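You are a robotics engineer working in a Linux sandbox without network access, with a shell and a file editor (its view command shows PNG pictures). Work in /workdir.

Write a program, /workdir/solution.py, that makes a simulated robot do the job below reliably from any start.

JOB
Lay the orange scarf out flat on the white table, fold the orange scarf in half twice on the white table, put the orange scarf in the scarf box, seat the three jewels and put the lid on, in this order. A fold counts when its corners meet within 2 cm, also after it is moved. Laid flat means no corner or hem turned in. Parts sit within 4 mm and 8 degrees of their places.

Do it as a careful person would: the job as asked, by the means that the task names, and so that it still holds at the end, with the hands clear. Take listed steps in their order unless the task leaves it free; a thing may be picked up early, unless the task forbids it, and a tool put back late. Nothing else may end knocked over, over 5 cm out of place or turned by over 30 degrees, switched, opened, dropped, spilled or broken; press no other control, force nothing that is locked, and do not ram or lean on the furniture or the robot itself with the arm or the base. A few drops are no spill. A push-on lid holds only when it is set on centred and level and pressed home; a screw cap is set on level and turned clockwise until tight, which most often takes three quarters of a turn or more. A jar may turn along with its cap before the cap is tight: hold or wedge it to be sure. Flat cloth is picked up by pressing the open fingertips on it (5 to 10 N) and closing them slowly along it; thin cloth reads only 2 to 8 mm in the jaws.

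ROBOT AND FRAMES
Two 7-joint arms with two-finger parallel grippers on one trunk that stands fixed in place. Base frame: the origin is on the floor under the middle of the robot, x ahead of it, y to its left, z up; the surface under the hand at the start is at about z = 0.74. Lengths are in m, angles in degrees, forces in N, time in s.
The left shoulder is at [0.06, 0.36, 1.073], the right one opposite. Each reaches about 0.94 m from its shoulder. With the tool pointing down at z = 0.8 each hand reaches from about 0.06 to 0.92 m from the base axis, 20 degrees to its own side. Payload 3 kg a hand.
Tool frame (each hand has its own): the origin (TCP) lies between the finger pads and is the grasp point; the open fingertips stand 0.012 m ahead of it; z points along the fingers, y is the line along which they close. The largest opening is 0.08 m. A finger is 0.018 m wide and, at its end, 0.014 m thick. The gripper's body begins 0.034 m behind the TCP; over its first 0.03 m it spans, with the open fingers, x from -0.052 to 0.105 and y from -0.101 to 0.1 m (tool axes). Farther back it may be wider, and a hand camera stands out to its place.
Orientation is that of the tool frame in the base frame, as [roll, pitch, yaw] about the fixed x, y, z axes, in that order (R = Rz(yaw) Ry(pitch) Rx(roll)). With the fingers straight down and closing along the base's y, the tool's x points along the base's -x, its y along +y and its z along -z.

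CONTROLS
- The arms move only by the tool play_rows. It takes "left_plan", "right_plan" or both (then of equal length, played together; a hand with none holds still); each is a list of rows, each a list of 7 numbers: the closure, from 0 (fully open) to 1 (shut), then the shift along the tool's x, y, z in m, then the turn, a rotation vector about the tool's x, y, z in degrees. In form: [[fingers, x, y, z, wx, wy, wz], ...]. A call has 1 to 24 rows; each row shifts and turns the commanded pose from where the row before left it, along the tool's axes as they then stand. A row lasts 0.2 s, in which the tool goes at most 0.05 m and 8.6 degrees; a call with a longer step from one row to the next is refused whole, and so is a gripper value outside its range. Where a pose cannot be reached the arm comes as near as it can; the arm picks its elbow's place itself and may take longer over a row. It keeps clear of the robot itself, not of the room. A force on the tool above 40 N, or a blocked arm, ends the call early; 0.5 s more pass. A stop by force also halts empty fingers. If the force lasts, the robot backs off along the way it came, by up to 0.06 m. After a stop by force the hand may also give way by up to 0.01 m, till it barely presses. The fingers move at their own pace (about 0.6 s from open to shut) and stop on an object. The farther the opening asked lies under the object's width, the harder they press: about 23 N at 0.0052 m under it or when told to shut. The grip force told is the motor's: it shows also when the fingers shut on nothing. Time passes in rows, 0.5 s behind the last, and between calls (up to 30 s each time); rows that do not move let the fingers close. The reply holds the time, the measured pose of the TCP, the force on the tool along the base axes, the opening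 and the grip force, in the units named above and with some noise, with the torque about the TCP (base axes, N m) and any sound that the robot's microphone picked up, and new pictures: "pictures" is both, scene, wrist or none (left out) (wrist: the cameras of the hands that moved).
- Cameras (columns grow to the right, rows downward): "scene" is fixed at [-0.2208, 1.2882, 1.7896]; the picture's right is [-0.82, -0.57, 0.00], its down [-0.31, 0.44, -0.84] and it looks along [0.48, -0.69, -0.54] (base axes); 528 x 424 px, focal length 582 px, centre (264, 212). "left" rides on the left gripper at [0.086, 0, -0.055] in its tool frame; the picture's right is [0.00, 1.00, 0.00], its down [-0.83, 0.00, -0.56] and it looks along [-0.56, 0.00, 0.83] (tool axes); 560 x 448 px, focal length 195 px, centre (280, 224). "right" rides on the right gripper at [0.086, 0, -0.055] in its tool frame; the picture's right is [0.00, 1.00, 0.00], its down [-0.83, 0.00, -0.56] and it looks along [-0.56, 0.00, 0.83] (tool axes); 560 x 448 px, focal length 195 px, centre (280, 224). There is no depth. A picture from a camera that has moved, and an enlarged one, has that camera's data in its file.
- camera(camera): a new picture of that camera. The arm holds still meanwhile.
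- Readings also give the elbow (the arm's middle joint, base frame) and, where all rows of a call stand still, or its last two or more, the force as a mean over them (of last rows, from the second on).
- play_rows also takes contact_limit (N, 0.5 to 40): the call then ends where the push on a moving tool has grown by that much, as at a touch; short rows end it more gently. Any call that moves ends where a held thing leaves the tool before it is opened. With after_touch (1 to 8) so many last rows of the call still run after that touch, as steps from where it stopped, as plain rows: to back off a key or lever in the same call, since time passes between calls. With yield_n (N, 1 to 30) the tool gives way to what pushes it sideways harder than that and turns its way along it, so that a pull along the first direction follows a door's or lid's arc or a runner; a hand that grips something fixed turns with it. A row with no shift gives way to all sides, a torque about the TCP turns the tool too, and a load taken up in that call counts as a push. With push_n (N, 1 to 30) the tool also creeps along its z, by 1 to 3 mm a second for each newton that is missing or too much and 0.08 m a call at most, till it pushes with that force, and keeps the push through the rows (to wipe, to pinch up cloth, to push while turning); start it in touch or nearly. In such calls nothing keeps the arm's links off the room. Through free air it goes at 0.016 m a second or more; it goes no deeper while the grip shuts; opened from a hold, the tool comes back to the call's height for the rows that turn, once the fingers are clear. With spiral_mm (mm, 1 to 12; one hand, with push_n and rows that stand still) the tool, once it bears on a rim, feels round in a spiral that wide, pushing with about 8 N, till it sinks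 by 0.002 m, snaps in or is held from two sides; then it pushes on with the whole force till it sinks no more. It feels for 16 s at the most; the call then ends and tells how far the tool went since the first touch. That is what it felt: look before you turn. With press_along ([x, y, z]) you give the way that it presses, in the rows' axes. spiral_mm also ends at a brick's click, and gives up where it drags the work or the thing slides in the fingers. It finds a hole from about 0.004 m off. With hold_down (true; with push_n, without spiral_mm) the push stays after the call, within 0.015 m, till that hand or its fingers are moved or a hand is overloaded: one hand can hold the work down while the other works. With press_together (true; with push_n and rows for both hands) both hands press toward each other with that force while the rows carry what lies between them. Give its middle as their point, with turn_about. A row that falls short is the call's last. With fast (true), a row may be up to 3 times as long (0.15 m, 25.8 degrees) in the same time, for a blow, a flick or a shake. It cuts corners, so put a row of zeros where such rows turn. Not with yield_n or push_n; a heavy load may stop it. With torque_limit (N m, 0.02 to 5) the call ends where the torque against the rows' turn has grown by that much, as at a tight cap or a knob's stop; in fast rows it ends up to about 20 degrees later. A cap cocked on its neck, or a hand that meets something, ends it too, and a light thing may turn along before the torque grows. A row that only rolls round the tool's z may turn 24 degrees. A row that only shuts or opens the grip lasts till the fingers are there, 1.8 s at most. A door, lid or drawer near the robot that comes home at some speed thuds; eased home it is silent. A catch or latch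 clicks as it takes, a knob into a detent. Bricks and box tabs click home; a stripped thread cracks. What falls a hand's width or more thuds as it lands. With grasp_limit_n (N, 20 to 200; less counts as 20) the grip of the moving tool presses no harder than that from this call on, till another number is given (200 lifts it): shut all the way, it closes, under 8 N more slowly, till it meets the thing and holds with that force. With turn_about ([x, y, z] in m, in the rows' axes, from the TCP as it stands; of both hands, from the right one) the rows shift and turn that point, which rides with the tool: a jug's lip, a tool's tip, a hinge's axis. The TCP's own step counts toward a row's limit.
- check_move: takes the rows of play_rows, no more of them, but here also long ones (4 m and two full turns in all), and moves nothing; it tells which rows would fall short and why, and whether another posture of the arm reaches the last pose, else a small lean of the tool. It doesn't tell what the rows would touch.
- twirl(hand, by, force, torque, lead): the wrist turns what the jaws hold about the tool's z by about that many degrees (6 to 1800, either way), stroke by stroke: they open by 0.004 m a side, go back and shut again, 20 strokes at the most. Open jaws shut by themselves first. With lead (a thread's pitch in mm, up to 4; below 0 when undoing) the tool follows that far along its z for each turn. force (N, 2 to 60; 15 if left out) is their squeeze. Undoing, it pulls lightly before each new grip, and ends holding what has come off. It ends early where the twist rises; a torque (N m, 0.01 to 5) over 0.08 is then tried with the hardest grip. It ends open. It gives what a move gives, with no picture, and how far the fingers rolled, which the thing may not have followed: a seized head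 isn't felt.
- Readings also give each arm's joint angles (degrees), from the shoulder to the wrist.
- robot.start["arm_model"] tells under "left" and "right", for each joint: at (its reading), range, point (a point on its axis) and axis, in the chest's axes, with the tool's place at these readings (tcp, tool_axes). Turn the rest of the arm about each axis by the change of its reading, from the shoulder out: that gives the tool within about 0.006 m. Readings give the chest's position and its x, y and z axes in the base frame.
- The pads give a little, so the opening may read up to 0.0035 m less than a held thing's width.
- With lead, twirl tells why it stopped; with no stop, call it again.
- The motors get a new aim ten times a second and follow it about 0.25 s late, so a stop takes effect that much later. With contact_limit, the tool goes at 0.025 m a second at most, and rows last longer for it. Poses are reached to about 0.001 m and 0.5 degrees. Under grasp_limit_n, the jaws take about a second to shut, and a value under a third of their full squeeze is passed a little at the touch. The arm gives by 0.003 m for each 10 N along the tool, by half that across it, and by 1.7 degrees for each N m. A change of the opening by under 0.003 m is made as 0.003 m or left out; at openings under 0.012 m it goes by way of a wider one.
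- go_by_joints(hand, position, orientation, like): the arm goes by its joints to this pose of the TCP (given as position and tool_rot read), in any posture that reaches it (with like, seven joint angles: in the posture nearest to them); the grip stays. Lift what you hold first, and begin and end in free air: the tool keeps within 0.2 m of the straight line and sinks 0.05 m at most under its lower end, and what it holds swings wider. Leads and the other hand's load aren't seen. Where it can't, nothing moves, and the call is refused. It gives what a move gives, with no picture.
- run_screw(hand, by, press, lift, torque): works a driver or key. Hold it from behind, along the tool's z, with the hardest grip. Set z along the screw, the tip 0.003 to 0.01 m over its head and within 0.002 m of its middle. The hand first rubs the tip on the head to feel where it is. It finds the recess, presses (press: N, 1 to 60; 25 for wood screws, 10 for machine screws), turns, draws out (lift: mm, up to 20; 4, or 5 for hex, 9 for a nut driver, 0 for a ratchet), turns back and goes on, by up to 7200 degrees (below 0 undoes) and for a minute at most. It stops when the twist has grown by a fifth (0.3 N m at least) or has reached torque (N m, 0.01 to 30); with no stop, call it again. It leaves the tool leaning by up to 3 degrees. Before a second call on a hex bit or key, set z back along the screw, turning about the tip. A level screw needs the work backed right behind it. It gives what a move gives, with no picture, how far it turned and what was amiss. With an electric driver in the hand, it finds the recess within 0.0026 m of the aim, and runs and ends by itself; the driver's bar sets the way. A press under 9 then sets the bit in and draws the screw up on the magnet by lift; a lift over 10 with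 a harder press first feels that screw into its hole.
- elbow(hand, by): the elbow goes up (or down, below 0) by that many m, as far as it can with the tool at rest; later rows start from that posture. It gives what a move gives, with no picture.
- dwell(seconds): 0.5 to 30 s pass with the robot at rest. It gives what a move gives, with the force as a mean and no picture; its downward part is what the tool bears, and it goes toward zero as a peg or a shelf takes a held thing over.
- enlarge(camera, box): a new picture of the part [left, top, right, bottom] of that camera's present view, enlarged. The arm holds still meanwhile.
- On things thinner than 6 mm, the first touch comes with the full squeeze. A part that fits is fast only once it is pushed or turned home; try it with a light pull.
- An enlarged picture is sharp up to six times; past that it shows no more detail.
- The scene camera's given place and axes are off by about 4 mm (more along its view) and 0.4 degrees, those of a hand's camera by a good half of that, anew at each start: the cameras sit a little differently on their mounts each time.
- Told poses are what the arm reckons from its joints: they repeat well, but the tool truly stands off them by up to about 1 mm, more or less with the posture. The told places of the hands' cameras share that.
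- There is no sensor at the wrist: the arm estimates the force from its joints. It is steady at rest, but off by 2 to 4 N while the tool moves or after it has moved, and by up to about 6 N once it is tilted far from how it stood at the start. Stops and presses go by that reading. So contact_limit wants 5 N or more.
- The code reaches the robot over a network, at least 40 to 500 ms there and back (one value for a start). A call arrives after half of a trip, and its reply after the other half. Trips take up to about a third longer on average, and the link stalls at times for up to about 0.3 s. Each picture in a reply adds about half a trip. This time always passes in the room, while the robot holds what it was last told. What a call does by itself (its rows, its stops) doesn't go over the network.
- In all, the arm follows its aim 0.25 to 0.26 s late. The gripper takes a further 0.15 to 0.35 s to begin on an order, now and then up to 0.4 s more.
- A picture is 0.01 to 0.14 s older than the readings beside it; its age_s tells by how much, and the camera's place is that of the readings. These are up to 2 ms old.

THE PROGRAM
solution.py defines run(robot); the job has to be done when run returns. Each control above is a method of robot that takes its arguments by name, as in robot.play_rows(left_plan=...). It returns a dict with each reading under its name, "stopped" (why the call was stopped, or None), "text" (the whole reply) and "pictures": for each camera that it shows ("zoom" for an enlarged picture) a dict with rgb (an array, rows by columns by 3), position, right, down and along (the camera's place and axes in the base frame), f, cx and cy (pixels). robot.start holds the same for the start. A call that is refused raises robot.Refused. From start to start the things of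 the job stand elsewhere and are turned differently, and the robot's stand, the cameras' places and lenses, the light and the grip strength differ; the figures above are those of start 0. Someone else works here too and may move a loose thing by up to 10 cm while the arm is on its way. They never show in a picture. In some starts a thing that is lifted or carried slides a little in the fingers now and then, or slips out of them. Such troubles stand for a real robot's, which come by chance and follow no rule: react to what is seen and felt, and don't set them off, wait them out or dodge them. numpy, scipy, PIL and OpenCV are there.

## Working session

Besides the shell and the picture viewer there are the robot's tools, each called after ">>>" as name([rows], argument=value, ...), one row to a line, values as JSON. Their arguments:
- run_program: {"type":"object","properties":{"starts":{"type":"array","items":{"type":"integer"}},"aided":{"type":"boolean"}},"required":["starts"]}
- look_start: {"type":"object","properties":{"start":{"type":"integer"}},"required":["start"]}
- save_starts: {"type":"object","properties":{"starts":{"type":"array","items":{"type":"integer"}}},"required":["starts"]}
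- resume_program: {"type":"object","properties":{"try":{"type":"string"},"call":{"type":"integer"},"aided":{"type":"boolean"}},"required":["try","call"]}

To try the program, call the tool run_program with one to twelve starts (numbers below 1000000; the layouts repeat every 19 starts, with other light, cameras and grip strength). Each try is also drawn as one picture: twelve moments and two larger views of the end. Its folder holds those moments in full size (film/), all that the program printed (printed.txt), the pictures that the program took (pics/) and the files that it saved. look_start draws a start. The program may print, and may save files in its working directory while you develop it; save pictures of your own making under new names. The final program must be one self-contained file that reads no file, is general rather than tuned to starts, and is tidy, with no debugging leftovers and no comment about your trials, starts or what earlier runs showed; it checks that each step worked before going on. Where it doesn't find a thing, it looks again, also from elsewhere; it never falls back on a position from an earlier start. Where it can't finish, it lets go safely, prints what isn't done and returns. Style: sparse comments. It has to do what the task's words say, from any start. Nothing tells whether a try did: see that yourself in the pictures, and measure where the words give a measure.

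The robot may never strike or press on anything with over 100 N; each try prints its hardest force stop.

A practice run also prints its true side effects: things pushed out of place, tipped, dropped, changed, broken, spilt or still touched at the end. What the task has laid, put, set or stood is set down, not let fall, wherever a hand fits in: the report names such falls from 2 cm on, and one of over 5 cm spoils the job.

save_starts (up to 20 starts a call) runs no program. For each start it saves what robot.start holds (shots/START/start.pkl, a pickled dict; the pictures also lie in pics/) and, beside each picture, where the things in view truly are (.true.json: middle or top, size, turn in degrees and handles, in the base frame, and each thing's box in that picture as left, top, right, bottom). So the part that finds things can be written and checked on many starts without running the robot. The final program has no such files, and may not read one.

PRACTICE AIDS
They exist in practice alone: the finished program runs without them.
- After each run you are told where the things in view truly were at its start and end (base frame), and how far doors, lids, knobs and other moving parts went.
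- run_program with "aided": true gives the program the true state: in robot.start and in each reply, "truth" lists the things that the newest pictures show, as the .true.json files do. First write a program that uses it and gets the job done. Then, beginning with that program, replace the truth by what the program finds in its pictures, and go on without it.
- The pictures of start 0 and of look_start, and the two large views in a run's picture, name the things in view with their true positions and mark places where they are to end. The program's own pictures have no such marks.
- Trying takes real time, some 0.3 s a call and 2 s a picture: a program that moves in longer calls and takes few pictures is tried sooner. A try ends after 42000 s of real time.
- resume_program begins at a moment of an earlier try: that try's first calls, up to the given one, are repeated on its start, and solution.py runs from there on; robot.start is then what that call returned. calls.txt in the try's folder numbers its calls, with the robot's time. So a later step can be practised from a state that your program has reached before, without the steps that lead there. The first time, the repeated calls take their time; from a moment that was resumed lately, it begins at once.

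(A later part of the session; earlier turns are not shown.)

```bash
cd /workdir && ls && ls src dev exp && cat build.sh && cat src/a_base.py
```

```text
__pycache__
build.sh
dev
exp
old
pics
runs
shots
solution.py
src
start0
dev:
c1.py
c2.py
cor.py
e1.py
e10.py
e2.py
e3.py
e4.py
e5.py
e6.py
e7.py
e8.py
e9.py
feas.py
flat.py
ik.py
lay.py
lg.sh
lib0.py
lib1.py
mock.py
mont.py
t1.py
t2.py
t3.py
t4.py
t5.py
t6.py
t7.py
t8.py
top.py
v.py
v1.py
v2.py
v3.py
v4.py
v5.py
vis.py

exp:
e_exp.py
state10.pkl

src:
a_base.py
b_rig.py
c_table.py
d_scarf.py
dev.py
e_exp.py
e_z.py
#!/bin/bash
cd /workdir
cat src/a_base.py src/dev.py src/b_rig.py src/c_table.py src/d_scarf.py $(ls src/e_*.py 2>/dev/null) > /tmp/full.py
if [ "$1" = final ]; then cat src/a_base.py src/b_rig.py src/c_table.py src/d_scarf.py $(ls src/e_*.py 2>/dev/null) | grep -v '#D$' > solution.py; else cp /tmp/full.py solution.py; fi
python3 -m py_compile solution.py && wc -l solution.py
"""Lays the scarf flat, folds it twice, packs it with the three jewels and closes the box."""
import cv2
import numpy as np
from scipy import ndimage
from scipy.optimize import least_squares
from scipy.spatial import cKDTree
from scipy.spatial.transform import Rotation
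from scipy.stats import theilslopes

HANDS = ('left', 'right')
SIDE = {'left': 1, 'right': -1}
OTHER = {'left': 'right', 'right': 'left'}
OPEN = 0.08
TIP = 0.012
CAMERA_OFFSET = 0.086
REACH = 0.785
WIDE, FULL = (105, 0, 455, 280), (0, 0, 560, 448)
CARRY = 0.062

TABLE = 0.74
TABLE_SIZE = (0.51, 1.28)
SCARF = 0.35
BOX_SIZE, BOX_TOP = np.array([0.222, 0.278]), TABLE + 0.046
LID_SIZE, LID_TOP = np.array([0.231, 0.287]), TABLE + 0.020
INSERT_TOP = TABLE + 0.029
INSIDE = (0.0, -0.028)
POCKETS = {'ring': (-0.068, 0.108), 'round brooch': (0.0, 0.108), 'square brooch': (0.068, 0.108)}
WIDTH = {'ring': 0.029, 'round brooch': 0.040, 'square brooch': 0.028, 'lid': 0.025}
HEIGHT = {'ring': 0.024, 'round brooch': 0.018, 'square brooch': 0.017, 'lid': 0.043}
DEPTH = {'ring': 0.013, 'round brooch': 0.008, 'square brooch': 0.008, 'lid': 0.018}


class Trouble(Exception):
    """A step did not work out."""


# ---------------------------------------------------------------- geometry

def unit(v):
    return np.asarray(v, float) / np.linalg.norm(v)


def heading(v):
    return float(np.degrees(np.arctan2(v[1], v[0])))


def toward(yaw):
    return np.array([np.cos(np.radians(yaw)), np.sin(np.radians(yaw))])


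def span(p, q):
    return np.linalg.norm(np.asarray(p)[..., :2] - np.asarray(q)[..., :2], axis=-1)


def nearest(angle, to, period=360):
    return to + (angle - to + period / 2) % period - period / 2


def raised(xy, z):
    xy = np.asarray(xy, float)
    return np.concatenate([xy, np.broadcast_to(z, xy.shape[:-1])[..., None]], -1)


def shoulder(hand):
    return np.array([0.06, 0.36 * SIDE[hand]])


def reaches(hand, xy, beyond=0.0):
    """Whether a hand gets to a place on the table with its fingers down; tilted, it gets a little beyond."""
    return span(xy, shoulder(hand)) < REACH + beyond


def easy_yaw(hand, xy):
    """The yaw at which the wrist is in the middle of its range."""
    return heading(np.asarray(xy)[:2] - shoulder(hand)) - 45 * SIDE[hand]


def tool_axes(pose):
    return Rotation.from_euler('ZXY', [pose[3], pose[5], 180 - pose[4]], degrees=True).as_matrix()


def within_reach(hand, xy, z, yaw, lean=0.0):
    """A pose whose fingers point outward just as far as the arm needs to get there."""
    away = toward(heading(np.asarray(xy) - shoulder(hand)) - yaw)
    for tilt in range(0, 44, 2):
        pose = np.array([*xy, z, yaw, lean + tilt * away[0], tilt * away[1]])
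        fingers = tool_axes(pose)[:, 2]
        wrist = pose[:3] - 0.21 * fingers - raised(shoulder(hand), 1.073)
        if np.hypot(wrist @ fingers, np.linalg.norm(np.cross(wrist, fingers)) - 0.088) < 0.7:
            break
    return dict(xy=xy, z=z, yaw=yaw, lean=pose[4], roll=pose[5])


class Frame:
    """A place and a turn on the table."""

    def __init__(self, xy, yaw=0.0):
        self.xy, self.yaw = np.array(xy[:2], float), float(yaw)
        self.axes = np.array([toward(yaw), toward(yaw + 90)])

    def at(self, a, b):
        return self.xy + np.stack(np.broadcast_arrays(a, b), -1) @ self.axes

    def local(self, points):
        return (np.asarray(points)[..., :2] - self.xy) @ self.axes.T

    def distance(self, points, size):
        beyond = np.abs(self.local(points)) - np.asarray(size) / 2
        return np.linalg.norm(np.maximum(beyond, 0), axis=-1) + np.minimum(beyond.max(-1), 0)

    def border(self, size):
        along, end = np.linspace(-0.5, 0.5, 25), np.full(25, 0.5)
        return self.at(np.r_[along, along, end, -end] * size[0], np.r_[end, -end, along, along] * size[1])

    def grid(self, size, step):
        a, b = (np.arange(-s / 2, s / 2, step) + step / 2 for s in size)
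        return self.at(a[:, None], b[None, :])


def rectangle(points, yaw=None):
    """The smallest rectangle round the points: its first axis is the one nearest yaw, or the short one."""
    centre, size, angle = cv2.minAreaRect((points * 1000).astype(np.float32))
    size = np.array(size) / 1000
    swap = size[0] > size[1] if yaw is None else abs(nearest(angle, yaw, 180) - yaw) > 45
    if swap:
        size, angle = size[::-1], angle + 90
    return Frame(np.array(centre) / 1000, nearest(angle, yaw or 0, 180)), size


# ---------------------------------------------------------------- vision

class View:
    """A picture with its camera, and with the table's colour made neutral."""

    def __init__(self, picture, white, mount):
        self.rgb = cv2.GaussianBlur((picture['rgb'] / white).astype(np.float32), (0, 0), 0.7)
        self.focal = picture['f']
        self.centre = np.array([picture['cx'], picture['cy']]) - 0.5
        self.told = (np.array(picture['position'], float),
                     np.array([picture['right'], picture['down'], picture['along']], float).T)
        self.set_mount(mount)

    def set_mount(self, mount):
        origin, axes = self.told
        self.origin = origin + axes @ mount[:3]
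        self.axes = axes @ Rotation.from_rotvec(mount[3:]).as_matrix()

    def pixel(self, points):
        local = (points - self.origin) @ self.axes
        return self.centre + self.focal * local[..., :2] / np.maximum(local[..., 2:], 1e-4)

    def ray(self, pixels):
        return raised((pixels - self.centre) / self.focal, 1.0) @ self.axes.T

    def on_level(self, pixels, z):
        ray = self.ray(pixels)
        return self.origin[:2] + ray[..., :2] * ((z - self.origin[2]) / ray[..., 2])[..., None]

    def sample(self, points):
        """The colours at a grid of points; black where they are out of view."""
        pixels = np.clip(self.pixel(points), -9, 9999).astype(np.float32)
        return cv2.remap(self.rgb, pixels[..., 0], pixels[..., 1], cv2.INTER_LINEAR)


def table_white(picture):
    """The colour cast of a picture from above, read off the table top."""
    view = View(picture, np.ones(3), np.zeros(6))
    pixels = view.sample(raised(Frame((0.63, 0.7 * view.origin[1])).grid((0.38, 0.6), 0.004), TABLE)).reshape(-1, 3)
    pale = pixels[(pixels.min(1) > 0.64 * pixels.max(1)) & (pixels.max(1) < 252)]
    return np.median(pale / pale[:, :1], 0)


class Colours:
    """Colour classes of a white-balanced picture."""

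    def __init__(self, rgb):
        red, green, blue = np.moveaxis(rgb + 2.0, -1, 0)
        self.seen = rgb.sum(-1) > 0
        self.warmth = warmth = 1 - blue / red
        hue = (green - blue) / np.maximum(red - blue, 1)
        lit = red > 22
        yellow = np.interp(red, (235, 254), (0.57, 0.67))  # overexposed orange looks yellower
        self.orange = lit & (warmth > 0.4) & (hue > 0.3) & (hue < yellow)
        self.gold = lit & (warmth > 0.42) & (hue >= yellow + 0.02) & (hue < 0.9)
        self.red = lit & (green < 0.82 * red) & (abs(blue - green) < 0.22 * (red - green))
        self.pink = (red > 130) & (green > 0.6 * red) & (green < 0.88 * red) & (blue > green)
        self.teal = (green > 1.4 * red) & (green > 45)
        self.purple = (green < 0.8 * red) & (blue - green > 0.35 * (red - green))
        self.warm = (warmth > 0.15) & (hue > 0.25) & (hue < 0.9)


def disc(radius):
    return cv2.getStructuringElement(cv2.MORPH_ELLIPSE, (2 * max(1, round(radius)) + 1,) * 2)


def morph(mask, operation, radius):
    return cv2.morphologyEx(mask.astype(np.uint8), operation, disc(radius)).astype(bool)


def blobs(mask, least):
    """The connected parts of a mask that have at least so many cells, the largest first."""
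    labels, _ = ndimage.label(mask)
    sizes = np.bincount(labels.ravel())[1:]
    return [labels == i + 1 for i in np.argsort(-sizes) if sizes[i] >= least]


def convex(mask):
    hull = cv2.convexHull(cv2.findNonZero(mask.astype(np.uint8)))
    return cv2.fillConvexPoly(np.zeros(mask.shape, np.uint8), hull, 1).astype(bool)


def cloth_mask(rgb, step):
    colours = Colours(rgb)
    core = morph(colours.orange, cv2.MORPH_OPEN, 0.002 / step)
    body = blobs(morph(core, cv2.MORPH_CLOSE, 0.009 / step), 4e-4 / step ** 2)
    if not body:
        return np.zeros_like(core)
    fringe = morph(body[0], cv2.MORPH_DILATE, 0.012 / step) & colours.warm
    jewel = morph(colours.gold & (colours.warmth > 0.5), cv2.MORPH_OPEN, 0.001 / step)
    mask = morph((body[0] & core) | (fringe & ~jewel), cv2.MORPH_OPEN, 0.001 / step)
    return ndimage.binary_fill_holes(blobs(mask, 1)[0])


def table_border(view, frame, width, depth):
    """How far along the frame's first axis the bright table top begins."""
    grid = frame.grid((depth, width), 0.001)
    rgb = view.sample(raised(grid, TABLE))
    light = rgb.min(-1)
    rise = np.where((rgb[6:, :, 0] > 0) & (rgb[:-6, :, 0] > 0), light[6:] - light[:-6], 0)
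    profile = np.median(rise, 1)
    if profile.max() < 20:
        raise Trouble('the edge of the table was not seen')
    return frame.local(grid[3:-3, 0][profile > 0.7 * profile.max()])[:, 0].mean()


def rim_pixels(view, frame, size, top, reach):
    """Pixels on the outline of a purple cuboid, with the side and the height of each."""
    found = []
    blur = 14
    step = 2.5 * np.linalg.norm(raised(frame.xy, top) - view.origin) / view.focal / (blur - 2)
    inward = np.arange(reach + blur * step, -reach - blur * step, -step)
    for axis in (0, 1):
        for sign in (-1, 1):
            wall_shows = sign * frame.local(view.origin)[axis] > size[axis] / 2
            z = TABLE if wall_shows else top
            across = sign * (size[axis] / 2 + inward)[None, :]
            along = np.linspace(-0.42, 0.42, 28)[:, None] * size[1 - axis]
            points = raised(frame.at(*((across, along) if axis == 0 else (along, across))), z)
            rgb = view.sample(points)
            colours = Colours(rgb)
            for line, green, purple, seen in zip(points, rgb[..., 1], colours.purple, colours.seen):
                first = np.argmax(purple)
                if not blur < first < len(line) - blur or not seen[first - blur:first + blur + 1].all():
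                    continue
                drop = np.maximum(-np.diff(green[first - blur:first + blur + 1]), 0) ** 2
                if green[first - blur] > 1.3 * green[first + blur]:
                    edge = first - blur + 0.5 + drop @ np.arange(len(drop)) / drop.sum()
                    found.append([*view.pixel(line[0] + edge * (line[1] - line[0])), z, axis, sign])
    return np.array(found).reshape(-1, 5)


def rim_errors(view, rim, frame, size):
    axis = rim[:, 3].astype(int)
    local = frame.local(view.on_level(rim[:, :2], rim[:, 2]))
    return rim[:, 4] * local[np.arange(len(rim)), axis] - size[axis] / 2


def fit_cuboid(view, frame, size, top):
    """Refines the place of the box or the lid on its outline; None if the outline does not fit."""
    for reach in (0.04, 0.015, 0.008):
        rim = rim_pixels(view, frame, size, top, reach)
        if min((rim[:, 3] == axis).sum() for axis in (0, 1)) < 16:
            return None
        fit = least_squares(lambda v: rim_errors(view, rim, Frame(v, v[2]), size), [*frame.xy, frame.yaw],
                            loss='soft_l1', f_scale=0.002, x_scale=[1, 1, 400])
        frame = Frame(fit.x, fit.x[2])
    return frame if np.median(np.abs(fit.fun)) < 0.004 and len(rim) > 50 else None


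def find_cuboids(view, area):
    """The box and the lid among the purple things on the table."""
    step, found = 0.003, {}
    grid = area.grid(TABLE_SIZE, step)
    purple = Colours(view.sample(raised(grid, TABLE + 0.03))).purple
    purple = sum(blobs(purple, 12), np.zeros_like(purple))
    for group in blobs(morph(purple, cv2.MORPH_DILATE, 0.03 / step), 0.02 / step ** 2):
        blob = group & purple
        frame, size = rectangle(grid[blob])
        if np.abs(size - LID_SIZE).max() > 0.05:
            continue
        solid = blob.sum() * step ** 2 > 0.55 * size.prod()
        frame = fit_cuboid(view, frame, *((LID_SIZE, LID_TOP) if solid else (BOX_SIZE, BOX_TOP)))
        if frame:
            found['lid' if solid else 'box'] = frame
    return found


def turned_to_insert(view, box):
    """The box's frame with its second axis toward the insert."""
    def warmth(end):
        strip = Frame(box.at(0, end * 0.1), box.yaw).grid((0.16, 0.04), 0.003)
        colours = Colours(view.sample(raised(strip, INSERT_TOP)))
        return np.median(colours.warmth[~colours.purple])
    return box if warmth(1) > warmth(-1) else Frame(box.xy, box.yaw + 180)


def find_jewels(view, grid, step, floor=TABLE, allowed=True):
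    """The jewels that show on a grid over the table, as the points that each covers."""
    colours = Colours(view.sample(raised(grid, floor + 0.016)))
    found = {}

    def take(name, mask, least, most):
        mask = mask & allowed
        for group in blobs(morph(mask, cv2.MORPH_DILATE, 0.004 / step), least / step ** 2):
            blob = convex(group & mask)
            if least < blob.sum() * step ** 2 < most and (group & mask).sum() > 0.2 * blob.sum():
                found[name] = grid[blob]
                return

    red = morph((colours.red | colours.pink) & allowed, cv2.MORPH_OPEN, 0.002 / step)
    cloth = morph(colours.orange, cv2.MORPH_OPEN, 0.004 / step)
    take('round brooch', morph(colours.teal, cv2.MORPH_OPEN, 0.002 / step), 3e-4, 16e-4)
    take('square brooch', red, 2e-4, 9e-4)
    take('ring', colours.gold & ~morph(red, cv2.MORPH_DILATE, 0.016 / step) & ~morph(cloth, cv2.MORPH_CLOSE, 0.008 / step),
         3.5e-4, 16e-4)
    return found


def sharpness(points, tip, radius):
    """The share of a disc round the tip that the cloth covers: a quarter at a flat corner."""
    return (span(points, tip) < radius).sum() * 1e-6 / (np.pi * radius ** 2)


def inward(points, tip):
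    return unit(points[span(points, tip) < 0.05].mean(0) - tip)


class Sheet:
    """The scarf from above: its points a millimetre apart, and the four straight sides that fit its outline."""

    CORNERS = NEAR_LEFT, NEAR_RIGHT, FAR_RIGHT, FAR_LEFT = (-1, 1), (-1, -1), (1, -1), (1, 1)

    def __init__(self, points):
        self.points = points
        self.frame, self.size = rectangle(points, 0)
        self.area = len(points) * 1e-6
        local = self.frame.local(points)
        sides = {(axis, sign): self.fit_side(local, axis, sign) for axis in (0, 1) for sign in (-1, 1)}
        self.corner, self.tip, self.missing = {}, {}, {}
        for key in self.CORNERS:
            (a, b), (c, d) = sides[0, key[0]], sides[1, key[1]]
            self.corner[key] = self.frame.at(*np.linalg.lstsq([[1, -a], [-c, 1]], [b, d], rcond=None)[0])
            self.tip[key] = points[np.argmax(local @ key)]
            self.missing[key] = span(points, self.corner[key]).min()
        self.sides = np.array([span(self.corner[key], self.corner[self.CORNERS[i - 3]]) for i, key in enumerate(self.CORNERS)])

    def fit_side(self, local, axis, sign):
        places = np.linspace(-0.38, 0.38, 15) * self.size[1 - axis]
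        outmost = [sign * (sign * local[np.abs(local[:, 1 - axis] - place) < 0.002, axis]).max(initial=-1) for place in places]
        return theilslopes(outmost, places)[:2]

    def middle(self, first, second):
        return (self.corner[first] + self.corner[second]) / 2

    def matches(self, size, slack):
        """Whether the near, right, far and left side are as long as those of a rectangle, with all its corners there."""
        return (np.abs(self.sides - np.tile(size[::-1], 2)).max() < slack and max(self.missing.values()) < slack
                and self.area > (1 - 3 * slack) * np.prod(size))

    def has_near_hem(self):
        ends = self.tip[self.NEAR_LEFT], self.tip[self.NEAR_RIGHT]
        return (self.area > 0.6 * SCARF ** 2 and -0.05 < span(*ends) - SCARF < 0.02 and abs(heading(ends[0] - ends[1]) - 90) < 25
                and cKDTree(self.points[::7]).query(np.linspace(*ends, 30))[0].max() < 0.015)
```

```bash
cd /workdir && cat src/dev.py src/b_rig.py
```

```text
import os, pickle, sys, time  #D
class Dev:  #D
    def __init__(s):  #D
        s.truth, s.t, s.pics, s.cap = {}, 0, [], 130  #D
        try: s.start = int(os.getcwd().split('start')[-1])  #D
        except ValueError: s.start = 0  #D
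        s.var = s.start // 19; s.t0 = time.time()  #D
    def log(s, *a):  #D
        f = lambda v: np.round(v, 4).tolist() if isinstance(v, (np.ndarray, float, np.floating)) else v  #D
        print(f'{s.t:5.0f}|{(time.time() - s.t0) / 60:.0f}', *map(f, a), file=open('log.txt', 'a'))  #D
    def reply(s, r):  #D
        s.t = r.get('clock', s.t); s.last = r  #D
        if time.time() - s.t0 > s.cap * 60: s.cap = 1e9; s.log('CAP'); raise SystemExit  #D
        if r.get('truth'): s.truth = {**s.truth, **{t['name']: t for t in r['truth']}}  #D
        ex = [x[:170] for x in r.get('text', '').split('\n') if not x.startswith(('left_', 'right_', 'chest', 'clock', 'left joints allow', 'right joints allow', 'stops so far')) and 'changed by as much as was asked' not in x]  #D
        if ex and s.t and 'zoom' not in r.get('pictures', {}): s.log('   TEXT', ex)  #D
    def picture(s, r, hand, rig):  #D
        s.reply(r)  #D
        s.pics.append(dict(pic=r['pictures']['zoom'], tag=sys._getframe(2).f_code.co_name, hand=hand, t=s.t, truth=s.truth, pose=dict(rig.pose), mount=rig.mount[hand], white=rig.white.get(hand)))  #D
        pickle.dump(s.pics[-1], open('log.pkl', 'ab'))  #D
    def cloth(s, tag, *a):  #D
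        t = s.truth.get('orange scarf', {})  #D
        s.log(tag, *a, str(t.get('own_corners')).replace(' ', '').replace('0.', '.'), t.get('lies_open'))  #D
    def trouble(s, trouble, rig):  #D
        import traceback; s.log('TROUBLE', trouble, [f.name for f in traceback.extract_tb(sys.exc_info()[2])], {h: p.round(3).tolist() for h, p in rig.pose.items()}, rig.width)  #D
    def true(s, name):  #D
        t = s.truth.get({'ring': 'scarf ring', 'box': 'scarf box', 'lid': 'scarf box lid'}.get(name, name), {})  #D
        return t.get('centre'), t.get('yaw'), t.get('tilt')  #D
D = Dev()  #D
def print(*a, _p=print, **k):  #D
    _p(*a, **{'file': open('log.txt', 'a'), **k})  #D


# ---------------------------------------------------------------- arms

class Rig:
    """Moves the hands and takes pictures.

    A pose is x, y, z, yaw, lean, roll and the gap of the jaws. With the three angles at zero the
    fingers point down and the camera is on the robot's side; lean tips the hand over its camera.
    """

    KEYS = ('x', 'y', 'z', 'yaw', 'lean', 'roll', 'gap')

    def __init__(self, robot):
        self.robot = robot
        self.pose, self.axes, self.width, self.joints, self.white = {}, {}, {}, {}, {}
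        self.mount = {hand: np.zeros(6) for hand in HANDS}
        self.read(robot.start)
        if not self.pose: self.read(robot.dwell(seconds=0.5))  #D
        self.gap = dict(self.width)
        self.gap = {h: 0 if w < 0.01 else w for h, w in self.width.items()}  #D

    def read(self, reply):
        D.reply(reply)  #D
        for hand in HANDS:
            if hand + '_position' not in reply: continue  #D
            position = np.array(reply[hand + '_position'], float)
            turn = Rotation.from_euler('xyz', reply[hand + '_tool_rot'], degrees=True)
            yaw, roll, pitch = turn.as_euler('ZXY', degrees=True)
            before = self.pose[hand][3] if hand in self.pose else easy_yaw(hand, position)
            self.pose[hand] = np.array([*position, nearest(yaw, before), 180 - pitch % 360, roll])
            self.axes[hand] = turn.as_matrix()
            self.width[hand], self.joints[hand] = reply[hand + '_grip_width'], reply[hand + '_joint angles']
        return reply

    def plan(self, legs):
        hands = [hand for hand in HANDS if any(hand in leg for leg in legs)]
        now = {hand: np.append(self.pose[hand], self.gap[hand]) for hand in hands}
        axes = dict(self.axes)
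        rows, poses = {hand: [] for hand in hands}, {hand: [] for hand in hands}
        for leg in legs:
            change, count = {}, leg.get('rows', 1)
            for hand in hands:
                goal = now[hand].copy()
                for key, value in leg.get(hand, {}).items():
                    goal[slice(2) if key == 'xy' else self.KEYS.index(key)] = value
                change[hand] = move = goal - now[hand]
                count = max(count, np.linalg.norm(move[:3]) / leg.get('step', 0.048),
                            np.hypot(abs(move[3]) + abs(move[5]), move[4]) / 8.3)
            count = int(np.ceil(count - 1e-6))
            for hand in hands:
                for _ in range(count):
                    now[hand] = now[hand] + change[hand] / count
                    turned = tool_axes(now[hand])
                    shift = axes[hand].T @ change[hand][:3] / count
                    turn = Rotation.from_matrix(axes[hand].T @ turned).as_rotvec(degrees=True)
                    rows[hand].append([float(v) for v in (np.clip(1 - now[hand][6] / OPEN, 0, 1), *shift, *turn)])
                    poses[hand].append(now[hand])
                    axes[hand] = turned
        return rows, poses

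    def send(self, rows, goals, **options):
        try:
            reply = self.robot.play_rows(**{f'{hand}_plan': plan for hand, plan in rows.items()}, **options)
        except self.robot.Refused as refusal:
            raise Trouble(f'a move was refused ({refusal})') from refusal
        for hand, goal in goals.items():
            self.pose[hand][3] = (self.pose[hand][3] + goal[3]) / 2  # the yaw is counted on through a half turn
            self.gap[hand] = round(max(goal[6], 0.0), 5)
        return self.read(reply)['stopped']

    def off_by(self, goals):
        errors = np.abs([self.pose[hand] - goal[:6] for hand, goal in goals.items()])
        return max(errors[:, :3].max(), errors[:, 3:].max() / 400)

    def play(self, *legs, **options):
        """Plays legs of the form {hand: {key: value}, 'step': m a row, 'rows': at least so many}.

        With options a stop is an outcome and is returned; without, a stop or a missed pose is a Trouble.
        """
        rows, poses = self.plan(legs)
        total = len(next(iter(rows.values())))
        for first in range(0, total, 24):
            last = min(first + 24, total) - 1
            goals = {hand: poses[hand][last] for hand in rows}
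            stopped = self.send({hand: plan[first:last + 1] for hand, plan in rows.items()}, goals, **options)
            if not stopped and 'push_n' not in options and 0.008 < self.off_by(goals) < 0.04:
                rest, _ = self.plan([{hand: dict(zip(self.KEYS, goal)) for hand, goal in goals.items()}])
                stopped = self.send(rest, goals, **options)
            if stopped and options:
                return stopped
            if stopped:
                raise Trouble(stopped)
            if 'push_n' not in options and self.off_by(goals) > 0.012:
                raise Trouble('a hand did not reach its pose')
        return None

    def go(self, hand, **target):
        self.play({hand: target})

    def rise(self, hand, z):
        if self.pose[hand][2] < z - 0.005:
            self.go(hand, z=z)

    def travel(self, hand, xy, z, yaw, gap=OPEN):
        """Takes a hand over the things on the table to a pose."""
        legs = [{hand: dict(z=0.87)}] if self.pose[hand][2] < 0.86 else []
        self.play(*legs, {hand: dict(within_reach(hand, xy, z, yaw), gap=gap)})
        self.untwist(hand)

    def untwist(self, hand):
        """Brings the elbow back to the top if it has swung far round, while the hand is high in the air."""
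        pose, joints = self.pose[hand], self.joints[hand]
        swing = -SIDE[hand] * heading(pose[:2] - shoulder(hand))
        if abs(joints[0] - swing) < 70 or pose[2] < 0.97:
            return
        like = [swing, 0, 0, joints[3], 0, 55, swing + SIDE[hand] * float(pose[3])]
        turn = Rotation.from_matrix(self.axes[hand]).as_euler('xyz', degrees=True)
        try:
            self.read(self.robot.go_by_joints(hand=hand, position=pose[:3].tolist(), orientation=turn.tolist(), like=like))
        except self.robot.Refused as refusal:
            print(f'The {hand} arm keeps its posture: {refusal}')
        D.log('untwist', hand, joints[:3], self.joints[hand][:3])  #D

    def park(self, *hands):
        goal = {hand: dict(xy=(0.36, 0.6 * SIDE[hand]), z=1.05, yaw=0, lean=0, roll=0, gap=OPEN) for hand in hands
                if span(self.pose[hand], (0.36, 0.6 * SIDE[hand])) > 0.02}
        low = {hand: dict(z=0.9) for hand in goal if self.pose[hand][2] < 0.87}
        if goal:
            self.play(*([low] if low else []), goal)
        for hand in hands:
            self.untwist(hand)

    def look(self, hand, box=WIDE, around=None, radius=0.0):
        """An enlarged picture of a part of the hand camera's view, or of a ball round a point."""
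        if around is not None:
            local = self.axes[hand].T @ (around - self.pose[hand][:3]) - (CAMERA_OFFSET, 0, -0.055)
            right, down, along = local[1], local @ (-0.83, 0, -0.56), local @ (-0.56, 0, 0.83)
            half = np.clip(230 * radius / along, 40, 224) * np.array([1.25, 1.0])
            middle = np.clip(np.array([280, 224]) + 195 * np.array([right, down]) / along, half, (560, 448) - half)
            box = (*(middle - half), *(middle + half))
        picture = self.robot.enlarge(camera=hand, box=[int(v) for v in box])
        D.picture(picture, hand, self)  #D
        picture = picture['pictures']['zoom']
        if hand not in self.white:
            self.white[hand] = table_white(picture)
        return View(picture, self.white[hand], self.mount[hand])
```

```bash
cd /workdir && cat src/c_table.py
```

```text
# ---------------------------------------------------------------- the table and the rigid things

class Bench:
    """Keeps track of what is on the table, and moves the jewels and the lid."""

    WORK_SIZE = np.array([0.46, 0.43])

    def __init__(self, rig):
        self.rig = rig
        self.table = self.edge = self.box = self.lid = self.work = None
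        self.jewels, self.held, self.seated, self.closed = {}, {}, [], False
        self.cloth = np.zeros((0, 2))
        self.surveys = 0

    def survey(self, hands=HANDS):
        """Looks over the table with the free hands, each time from other places."""
        rig = self.rig
        for _ in range(3):
            x, y, z = ((0.54, 0.4, 1.18), (0.5, 0.33, 1.25), (0.58, 0.47, 1.2))[self.surveys % 3]
            self.surveys += 1
            rig.play({hand: dict(z=max(rig.pose[hand][2], 0.9)) for hand in hands},
                     {hand: dict(xy=(x, y * SIDE[hand]), z=z, yaw=0, lean=0, roll=0, gap=OPEN) for hand in hands})
            views = [rig.look(hand) for hand in hands]
            if self.table is None:
                self.edge = 0.42 + np.mean([table_border(view, Frame((0.42, 0.8 * view.origin[1])), 0.25, 0.2) for view in views])
                end = -0.6 + table_border(views[1], Frame((self.edge + 0.25, -0.6), 90), 0.25, 0.36)
                self.table = Frame(np.array([self.edge, end]) + 0.009 + np.array(TABLE_SIZE) / 2)
            rig.play({hands[0]: dict(y=0.0), **{hand: dict(xy=(0.36, -0.6), z=1.05) for hand in hands[1:]}})
            views.insert(0, rig.look(hands[0]))
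            found = {}
            for view in views:
                found.update({name: (frame, view) for name, frame in find_cuboids(view, self.table).items()})
            if 'box' in found and self.box:
                self.box = Frame(found['box'][0].xy, nearest(found['box'][0].yaw, self.box.yaw, 180))
            elif 'box' in found:
                self.box = turned_to_insert(*found['box'][::-1])
            if 'lid' in found:
                self.lid = found['lid'][0]
            if all(name in found or hand not in hands for name, hand in (('box', 'left'), ('lid', 'right'))):
                break
        if self.box is None or self.lid is None:
            raise Trouble('the box or the lid was not found')
        self.note_small_things(views)
        D.log('survey', self.edge, self.table.xy, 'box', self.box.xy, self.box.yaw, D.true('box'), 'lid', self.lid.xy, self.lid.yaw, D.true('lid'), {n: p.round(3).tolist() for n, p in self.jewels.items()})  #D

    def in_sight(self, view, grid):
        """Which places of the table are not hidden by the box or the lid."""
        pixels = view.pixel(raised(grid, TABLE + 0.016))
        return np.all([frame.distance(view.on_level(pixels, z), size) > 0.004
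                       for frame, size, top in ((self.box, BOX_SIZE, BOX_TOP), (self.lid, LID_SIZE, LID_TOP))
                       for z in (TABLE, top)], 0)

    def note_small_things(self, views):
        step = 0.0015
        grid = self.table.grid(TABLE_SIZE, step)
        sightings, cloth = [], np.zeros(grid.shape[:2], bool)
        for view in views:
            for name, points in find_jewels(view, grid, step, allowed=self.in_sight(view, grid)).items():
                sightings.append((-abs(points[:, 1].mean() - view.origin[1]), name, points.mean(0)))
            cloth |= cloth_mask(view.sample(raised(grid, TABLE + 0.005)), step)
        self.jewels = {name: xy for name, xy in self.jewels.items()
                       if self.level(xy) > TABLE or min(abs(xy[1] - view.origin[1]) for view in views) > 0.3}
        self.jewels.update({name: xy for _, name, xy in sorted(sightings, key=lambda s: s[0]) if name not in self.seated})
        self.cloth = grid[::4, ::4][cloth[::4, ::4]]

    def level(self, xy):
        """The height of what a jewel would lie on at a place."""
        if self.box.distance(xy, BOX_SIZE) < 0:
            return INSERT_TOP if self.box.local(xy)[1] > 0.078 else TABLE + 0.014
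        return LID_TOP if self.lid.distance(xy, LID_SIZE) < 0 else TABLE

    def room(self, points, but=None, within=(0, 0)):
        """The distance from points to the nearest thing; to the rim of the box or the lid if within lies inside it."""
        gaps = [frame.distance(points, size) * np.sign(frame.distance(within, size))
                for name, frame, size in (('box', self.box, BOX_SIZE), ('lid', self.lid, LID_SIZE)) if name != but]
        gaps += [span(points, xy) - WIDTH[name] * 0.6 for name, xy in self.jewels.items() if name != but]
        if len(self.cloth) and but != 'scarf' and self.box.distance(within, BOX_SIZE) > 0:
            gaps.append(cKDTree(self.cloth).query(points)[0])
        return np.min(gaps, 0)

    def finger_room(self, xy, yaw, gap, but):
        across = np.array([-0.016, 0, 0, 0.016]) + gap / 2 * np.array([-1, -1, 1, 1])
        return self.room(Frame(xy, yaw).at(np.array([[-0.01], [0.01]]), across), but, xy).min()

    def choose_work_area(self):
        """The strip of the table on which the scarf is handled: beside the box, as central as may be."""
        depth, width = self.WORK_SIZE
        outline = self.box.border(BOX_SIZE)
        box_limit = outline[outline[:, 0] < self.edge + depth, 1].min(initial=1) - width / 2
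        lid_limit = self.lid.border(LID_SIZE)[:, 1].max() + width / 2
        self.work = Frame((self.edge + depth / 2, min(box_limit - 0.002, np.clip(lid_limit + 0.002, 0.0, 0.07))))
        D.log('work', self.work.xy)  #D

    def in_the_way(self):
        names = [name for name, xy in self.jewels.items() if self.work.distance(xy, self.WORK_SIZE) < 0.025]
        return ['lid'] * bool(self.work.distance(self.lid.border(LID_SIZE), self.WORK_SIZE).min() < -0.008) + names

    def free_spot(self, name, wish, hands, keep_out=False):
        """The free place nearest the wished one, within the reach of these hands; None if there is none."""
        spots = self.table.grid(TABLE_SIZE, 0.015).reshape(-1, 2)
        spots = spots[np.all([reaches(hand, spots, -0.04) for hand in hands], 0)]
        if name == 'lid':
            shapes = [(yaw, Frame((0, 0), yaw).grid(LID_SIZE + 0.02, 0.025).reshape(-1, 2)) for yaw in (self.lid.yaw, 0, 90)]
        else:
            shapes = [(0, np.array([radius * toward(yaw) for yaw in range(0, 360, 30) for radius in (0.02, 0.05)]))]
        options = []
        for yaw, shape in shapes:
            points = spots[:, None] + shape
            fits = (self.table.distance(points, TABLE_SIZE) < -0.003) & (self.room(points, name) > 0.018)
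            if keep_out:
                fits &= self.work.distance(points, self.WORK_SIZE) > 0.005
            options += [Frame(xy, yaw) for xy in spots[fits.all(1)]]
        return min(options, key=lambda frame: span(frame.xy, wish), default=None)

    def grip_yaw(self, hand, name, xy, turn=None):
        """The yaw that leaves the fingers the most room round a jewel, and that room."""
        easy = easy_yaw(hand, xy) + 30 * SIDE[hand]
        yaws = easy + np.arange(-90, 90, 15) if turn is None else nearest(turn, easy, 90) + np.array([-90, 0, 90]) * SIDE[hand]
        leeway = 135 if reaches(hand, xy) else 46
        options = [(yaw, self.finger_room(xy, yaw, WIDTH[name] + 0.016, name)) for yaw in yaws
                   if abs(yaw - heading(xy - shoulder(hand)) + 0.3 * (leeway - 46) * SIDE[hand]) < leeway]
        return max(options, key=lambda option: min(option[1], 0.015) - 2e-5 * abs(option[0] - easy))

    def close_look(self, hand, name, xy):
        """A jewel's middle and turn, seen from straight above."""
        floor, yaw = self.level(xy), self.grip_yaw(hand, name, xy)[0]
        if not reaches(hand, xy + CAMERA_OFFSET * toward(yaw)):
            yaw = easy_yaw(hand, xy) - 60 * SIDE[hand]
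        self.rig.travel(hand, xy + CAMERA_OFFSET * toward(yaw), floor + 0.125, yaw, WIDTH[name] + 0.016)
        view = self.rig.look(hand, around=raised(xy, floor), radius=0.05)
        grid = Frame(xy).grid((0.1, 0.1), 0.0004)
        points = find_jewels(view, grid, 0.0004, floor, floor > TABLE or self.in_sight(view, grid)).get(name)
        D.log('close', name, None if points is None else points.mean(0), None if points is None else rectangle(points, 0)[0].yaw, D.true(name))  #D
        if points is None:
            raise Trouble(f'the {name} is not where it was')
        return Frame(points.mean(0), rectangle(points, 0)[0].yaw)

    def make_way(self, hand):
        if self.rig.gap[OTHER[hand]] > 0.001:
            self.rig.park(OTHER[hand])

    def take_jewel(self, hand, name, lean=0):
        self.make_way(hand)
        for _ in range(3):
            guess = self.jewels[name]
            jewel = self.close_look(hand, name, guess)
            self.jewels[name] = jewel.xy
            if span(jewel.xy, guess) < 0.015:
                break
        yaw = self.grip_yaw(hand, name, jewel.xy, jewel.yaw if name == 'square brooch' else None)[0]
        floor = self.level(jewel.xy)
        height = TIP + (DEPTH[name] if floor == TABLE else 0.003)
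        self.rig.play({hand: dict(within_reach(hand, jewel.xy, floor + height, yaw, lean), z=floor + 0.11)},
                      {hand: dict(z=floor + height + 0.03)})
        self.grip(hand, name, jewel.xy, floor, height)

    def grip(self, hand, name, xy, floor, height):
        """Grips a thing with the tool's middle at this height over what it lies on, and lifts it."""
        rig = self.rig
        if rig.play({hand: dict(xy=xy, z=floor + height), 'step': 0.005}, contact_limit=12):
            raise Trouble(f'the fingers met something above the {name}')
        rig.play({hand: dict(gap=0)}, {'rows': 1})
        D.log('grip', name, rig.width[hand], rig.pose[hand], D.true(name))  #D
        if not -0.006 < rig.width[hand] - WIDTH[name] < 0.003:
            raise Trouble(f'the {name} was missed')
        self.jewels.pop(name, None)
        self.held[hand] = (name, height)
        rig.play({hand: dict(z=floor + height + 0.012), 'step': 0.006}, {hand: dict(z=floor + height + CARRY), 'step': 0.03})

    def has(self, hand):
        return hand in self.held and self.rig.width[hand] > WIDTH[self.held[hand][0]] / 2

    def carry(self, hand, xy, yaw):
        self.rig.play({hand: dict(xy=xy, yaw=yaw), 'step': 0.04})
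        if not self.has(hand):
            raise Trouble('something slipped from the fingers')

    def lower(self, hand, xy, yaw, first, last):
        """Lowers what a hand holds, from the first height on slowly, till it touches; tells whether it did."""
        self.rig.play({hand: dict(xy=xy, yaw=yaw, z=first), 'step': 0.02}, {'rows': 1})
        touched = self.rig.play({hand: dict(xy=xy, yaw=yaw, z=last), 'step': 0.002}, contact_limit=6)
        if not self.has(hand):
            raise Trouble('something slipped from the fingers')
        return bool(touched)

    def release(self, hand):
        name, _ = self.held.pop(hand)
        z = self.rig.pose[hand][2]
        self.rig.play({hand: dict(gap=WIDTH[name] + 0.008)}, {'rows': 2}, {hand: dict(z=z + 0.03), 'step': 0.015})

    def set_down(self, hand, spot):
        name, height = self.held[hand]
        if spot is None:
            raise Trouble(f'there is no free place for the {name}')
        yaw = nearest(spot.yaw, self.rig.pose[hand][3], 180) if name == 'lid' else self.rig.pose[hand][3]
        yaw = nearest(yaw, easy_yaw(hand, spot.xy), 180)
        self.carry(hand, spot.xy, yaw)
        if not self.lower(hand, spot.xy, yaw, TABLE + height + 0.015, TABLE + height - 0.007):
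            self.rig.rise(hand, TABLE + height + CARRY)
            raise Trouble(f'the {name} did not touch the table')
        if name == 'lid':
            self.lid = spot
        else:
            self.jewels[name] = spot.xy
        self.release(hand)
        D.log('set down', name, spot.xy)  #D

    def measure(self, hand, frame, size, top, yaw, z=1.0):
        """The place of the box or the lid, seen from above it."""
        self.rig.travel(hand, frame.xy, z, yaw)
        view = self.rig.look(hand)
        frame = fit_cuboid(view, frame, size, top)
        if frame is None:
            raise Trouble('the box or the lid is not where it was')
        return frame, view

    def take_lid(self, hand):
        self.make_way(hand)
        yaw = nearest(self.lid.yaw, easy_yaw(hand, self.lid.xy), 180)
        self.lid, _ = self.measure(hand, self.lid, LID_SIZE, LID_TOP, yaw)
        D.log('lid', self.lid.xy, self.lid.yaw, D.true('lid'))  #D
        height = LID_TOP - TABLE + TIP + 0.005
        self.rig.play({hand: dict(xy=self.lid.xy, yaw=nearest(self.lid.yaw, yaw, 180), lean=0, roll=0,
                                  z=TABLE + height + 0.03, gap=0.045)})
        self.grip(hand, 'lid', self.lid.xy, TABLE, height)

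    def take_lid_again(self, hand):
        """Feels for the lid under the hand, wherever it rests, and takes it by its knob."""
        rig, height = self.rig, LID_TOP - TABLE + TIP + 0.005
        rig.go(hand, gap=0.06)
        rig.play({hand: dict(z=LID_TOP + TIP - 0.003), 'step': 0.004}, contact_limit=8)
        self.grip(hand, 'lid', rig.pose[hand][:2], rig.pose[hand][2] + 0.005 - height, height)

    def let_go(self, hand):
        """Sets down the jewel or the lid in a hand, if there is one, and lifts the hand clear."""
        rig = self.rig
        if hand in self.held and not self.has(hand):
            name, _ = self.held.pop(hand)
            if name != 'lid':
                self.jewels[name] = rig.pose[hand][:2]
            elif self.box.distance(rig.pose[hand], BOX_SIZE) < 0.19:
                self.take_lid_again(hand)
        if hand in self.held:
            name, height = self.held[hand]
            rig.rise(hand, TABLE + height + CARRY)
            self.set_down(hand, self.free_spot(name, rig.pose[hand][:2], [hand]))
        rig.play({hand: dict(gap=min(OPEN, rig.width[hand] + 0.012))}, {'rows': 2}, grasp_limit_n=200)
        rig.rise(hand, 0.9)

    def move(self, hand, name, spot):
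        if spot is None:
            raise Trouble(f'there is no free place for the {name}')
        if name == 'lid':
            self.take_lid(hand)
        else:
            self.take_jewel(hand, name)
        self.set_down(hand, spot)

    def clear_with_left(self):
        """Takes the jewels that lie free in the work area to beside the box."""
        for name in self.in_the_way():
            if name != 'lid' and reaches('left', self.jewels[name], 0.04) and self.grip_yaw('left', name, self.jewels[name])[1] > 0.008:
                spot = self.free_spot(name, (self.edge, self.box.xy[1] + 0.1), ['left'], True)
                if spot:
                    self.move('left', name, spot)

    def next_to_clear(self):
        """The next thing that the right hand can take out of the work area, and where to."""
        for name in self.in_the_way():
            spot = self.free_spot(name, self.lid.xy if name == 'lid' else (self.edge, self.work.xy[1] - 0.3), ['right'], True)
            if spot and (name == 'lid' or reaches('right', self.jewels[name], 0.07)):
                return name, spot
        return None

    def clear_with_right(self):
        """Takes the lid and the other jewels out of the work area while the scarf is held aside."""
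        for _ in range(4):
            try:
                self.survey(['right'])
                self.cloth = self.cloth[:0]
                while errand := self.next_to_clear():
                    self.move('right', *errand)
                return self.rig.park('right')
            except Trouble as trouble:
                print(f'Trying again: {trouble}.')
                D.trouble(trouble, self.rig)  #D
                self.let_go('right')
        raise Trouble('the work area could not be cleared')

    def calibrate(self, hand, frame, size, top):
        """Finds how a hand's camera sits on its mount, from views of the box's or the lid's outline."""
        self.rig.park(OTHER[hand])
        views = []
        for turn, z in ((80, 1.0), (0, 1.12), (-80, 1.0)):
            frame, view = self.measure(hand, frame, size, top, easy_yaw(hand, frame.xy) + turn * SIDE[hand], z)
            views.append((view, rim_pixels(view, frame, size, top, 0.005)))
        doubt = np.array([0.003] * 3 + [0.006] * 3 + [0.0005] * 2)

        def errors(v):
            parts = [v[:8] / doubt * 0.0005]
            for view, rim in views:
                view.set_mount(v[:6])
                parts.append(rim_errors(view, rim, Frame(v[8:10], v[10]), size + v[6:8]))
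            return np.concatenate(parts)

        fit = least_squares(errors, [0] * 8 + [*frame.xy, frame.yaw], loss='soft_l1', f_scale=0.0005,
                            x_scale=[*doubt, 0.003, 0.003, 0.5])
        D.log('calib', hand, (fit.x * 1000).round(1), np.median(np.abs(fit.fun)) * 1000, D.true('box' if top == BOX_TOP else 'lid'))  #D
        if np.median(np.abs(fit.fun)) > 0.0008:
            raise Trouble('the box or the lid moved while it was measured')
        self.rig.mount[hand] = fit.x[:6]
        return Frame(fit.x[8:10], fit.x[10])

    def prepare(self):
        self.survey()
        if self.work is None:
            self.lid = self.calibrate('right', self.lid, LID_SIZE, LID_TOP)
            self.box = self.calibrate('left', self.box, BOX_SIZE, BOX_TOP)
            self.choose_work_area()

    def bring_to_left(self, name):
        """Sees to it that a thing lies on the bare table where the left hand gets at it."""
        if name != 'lid' and name not in self.jewels:
            raise Trouble(f'the {name} was not found')
        xy = self.lid.xy if name == 'lid' else self.jewels[name]
        if not reaches('left', xy, -0.02) and xy[1] < 0:
            self.move('right', name, self.free_spot(name, (self.edge + 0.15, 0.0), HANDS))
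        elif name != 'lid' and (self.level(xy) > TABLE or not reaches('left', xy)):
            self.move('left', name, self.free_spot(name, (self.edge, xy[1]), ['left']))
        self.rig.park('right')

    def insert(self, name, xy, yaw, rim):
        """Puts what the left hand holds into its place, feeling for it if it stays on the rim."""
        rig = self.rig
        on_rim = rim + self.held['left'][1]
        self.carry('left', xy, yaw)
        self.lower('left', xy, yaw, on_rim + 0.006, on_rim - DEPTH[name] - 0.003)
        rig.look('left', around=raised(xy, rim), radius=0.05 if name != 'lid' else 0.3); D.log('insert', name, xy, rig.pose['left'], on_rim - rig.pose['left'][2], D.true(name), D.true('box'))  #D
        if on_rim - rig.pose['left'][2] < DEPTH[name] - 0.003:
            rig.play({'left': {}, 'rows': 3}, push_n=8, spiral_mm=3.5)
            rig.look('left', around=raised(xy, rim), radius=0.05 if name != 'lid' else 0.3); D.log('spiral', name, rig.pose['left'], on_rim - rig.pose['left'][2], D.true(name), D.true('box'))  #D
        if on_rim - rig.pose['left'][2] < 0.003 or not self.has('left'):
            raise Trouble(f'the {name} did not go into its place')
        self.release('left')

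    def press_home(self, name, rim, force):
        """Presses with shut fingers on what is under the left hand; tells by its height whether it is home."""
        rig = self.rig
        home = rim - DEPTH[name] + HEIGHT[name] + TIP
        rig.play({'left': dict(z=home + DEPTH[name] + 0.01)}, {'left': dict(gap=0.002)}, {'left': dict(z=home + DEPTH[name] + 0.002)})
        rig.play({'left': {}, 'rows': 14}, push_n=force)
        error = rig.pose['left'][2] - home
        rig.play({'left': dict(z=home + DEPTH[name] + 0.015), 'step': 0.015})
        rig.look('left', around=raised(rig.pose['left'][:2], rim), radius=0.05 if name != 'lid' else 0.3); D.log('pressed', name, error, D.true(name), D.true('box'))  #D
        return -0.005 < error < 0.0025

    def seat(self, name):
        self.bring_to_left(name)
        yaw = nearest(self.box.yaw + 90, easy_yaw('left', self.box.xy), 180)
        self.box, _ = self.measure('left', self.box, BOX_SIZE, BOX_TOP, yaw, 0.98)
        pocket, yaw, lean = self.box.at(*POCKETS[name]), nearest(self.box.yaw + 90, yaw, 180), 0
        if not reaches('left', pocket):
            away = heading(pocket - shoulder('left'))
            yaw, lean = nearest(yaw, away, 90) if name == 'square brooch' else away, 8
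        D.log('box', self.box.xy, self.box.yaw, D.true('box'))  #D
        self.take_jewel('left', name, lean)
        self.insert(name, pocket, yaw, INSERT_TOP)
        self.jewels[name] = self.rig.pose['left'][:2]
        if not self.press_home(name, INSERT_TOP, 6):
            raise Trouble(f'the {name} is not seated')
        del self.jewels[name]
        self.seated.append(name)

    def close_box(self):
        self.bring_to_left('lid')
        yaw = nearest(self.box.yaw, easy_yaw('left', self.box.xy), 180)
        self.box, _ = self.measure('left', self.box, BOX_SIZE, BOX_TOP, yaw)
        self.take_lid('left')
        self.insert('lid', self.box.xy, nearest(self.box.yaw, yaw, 180), BOX_TOP)
        if not self.press_home('lid', BOX_TOP, 18):
            self.take_lid_again('left')
            raise Trouble('the lid is not home')
        self.closed = True
```

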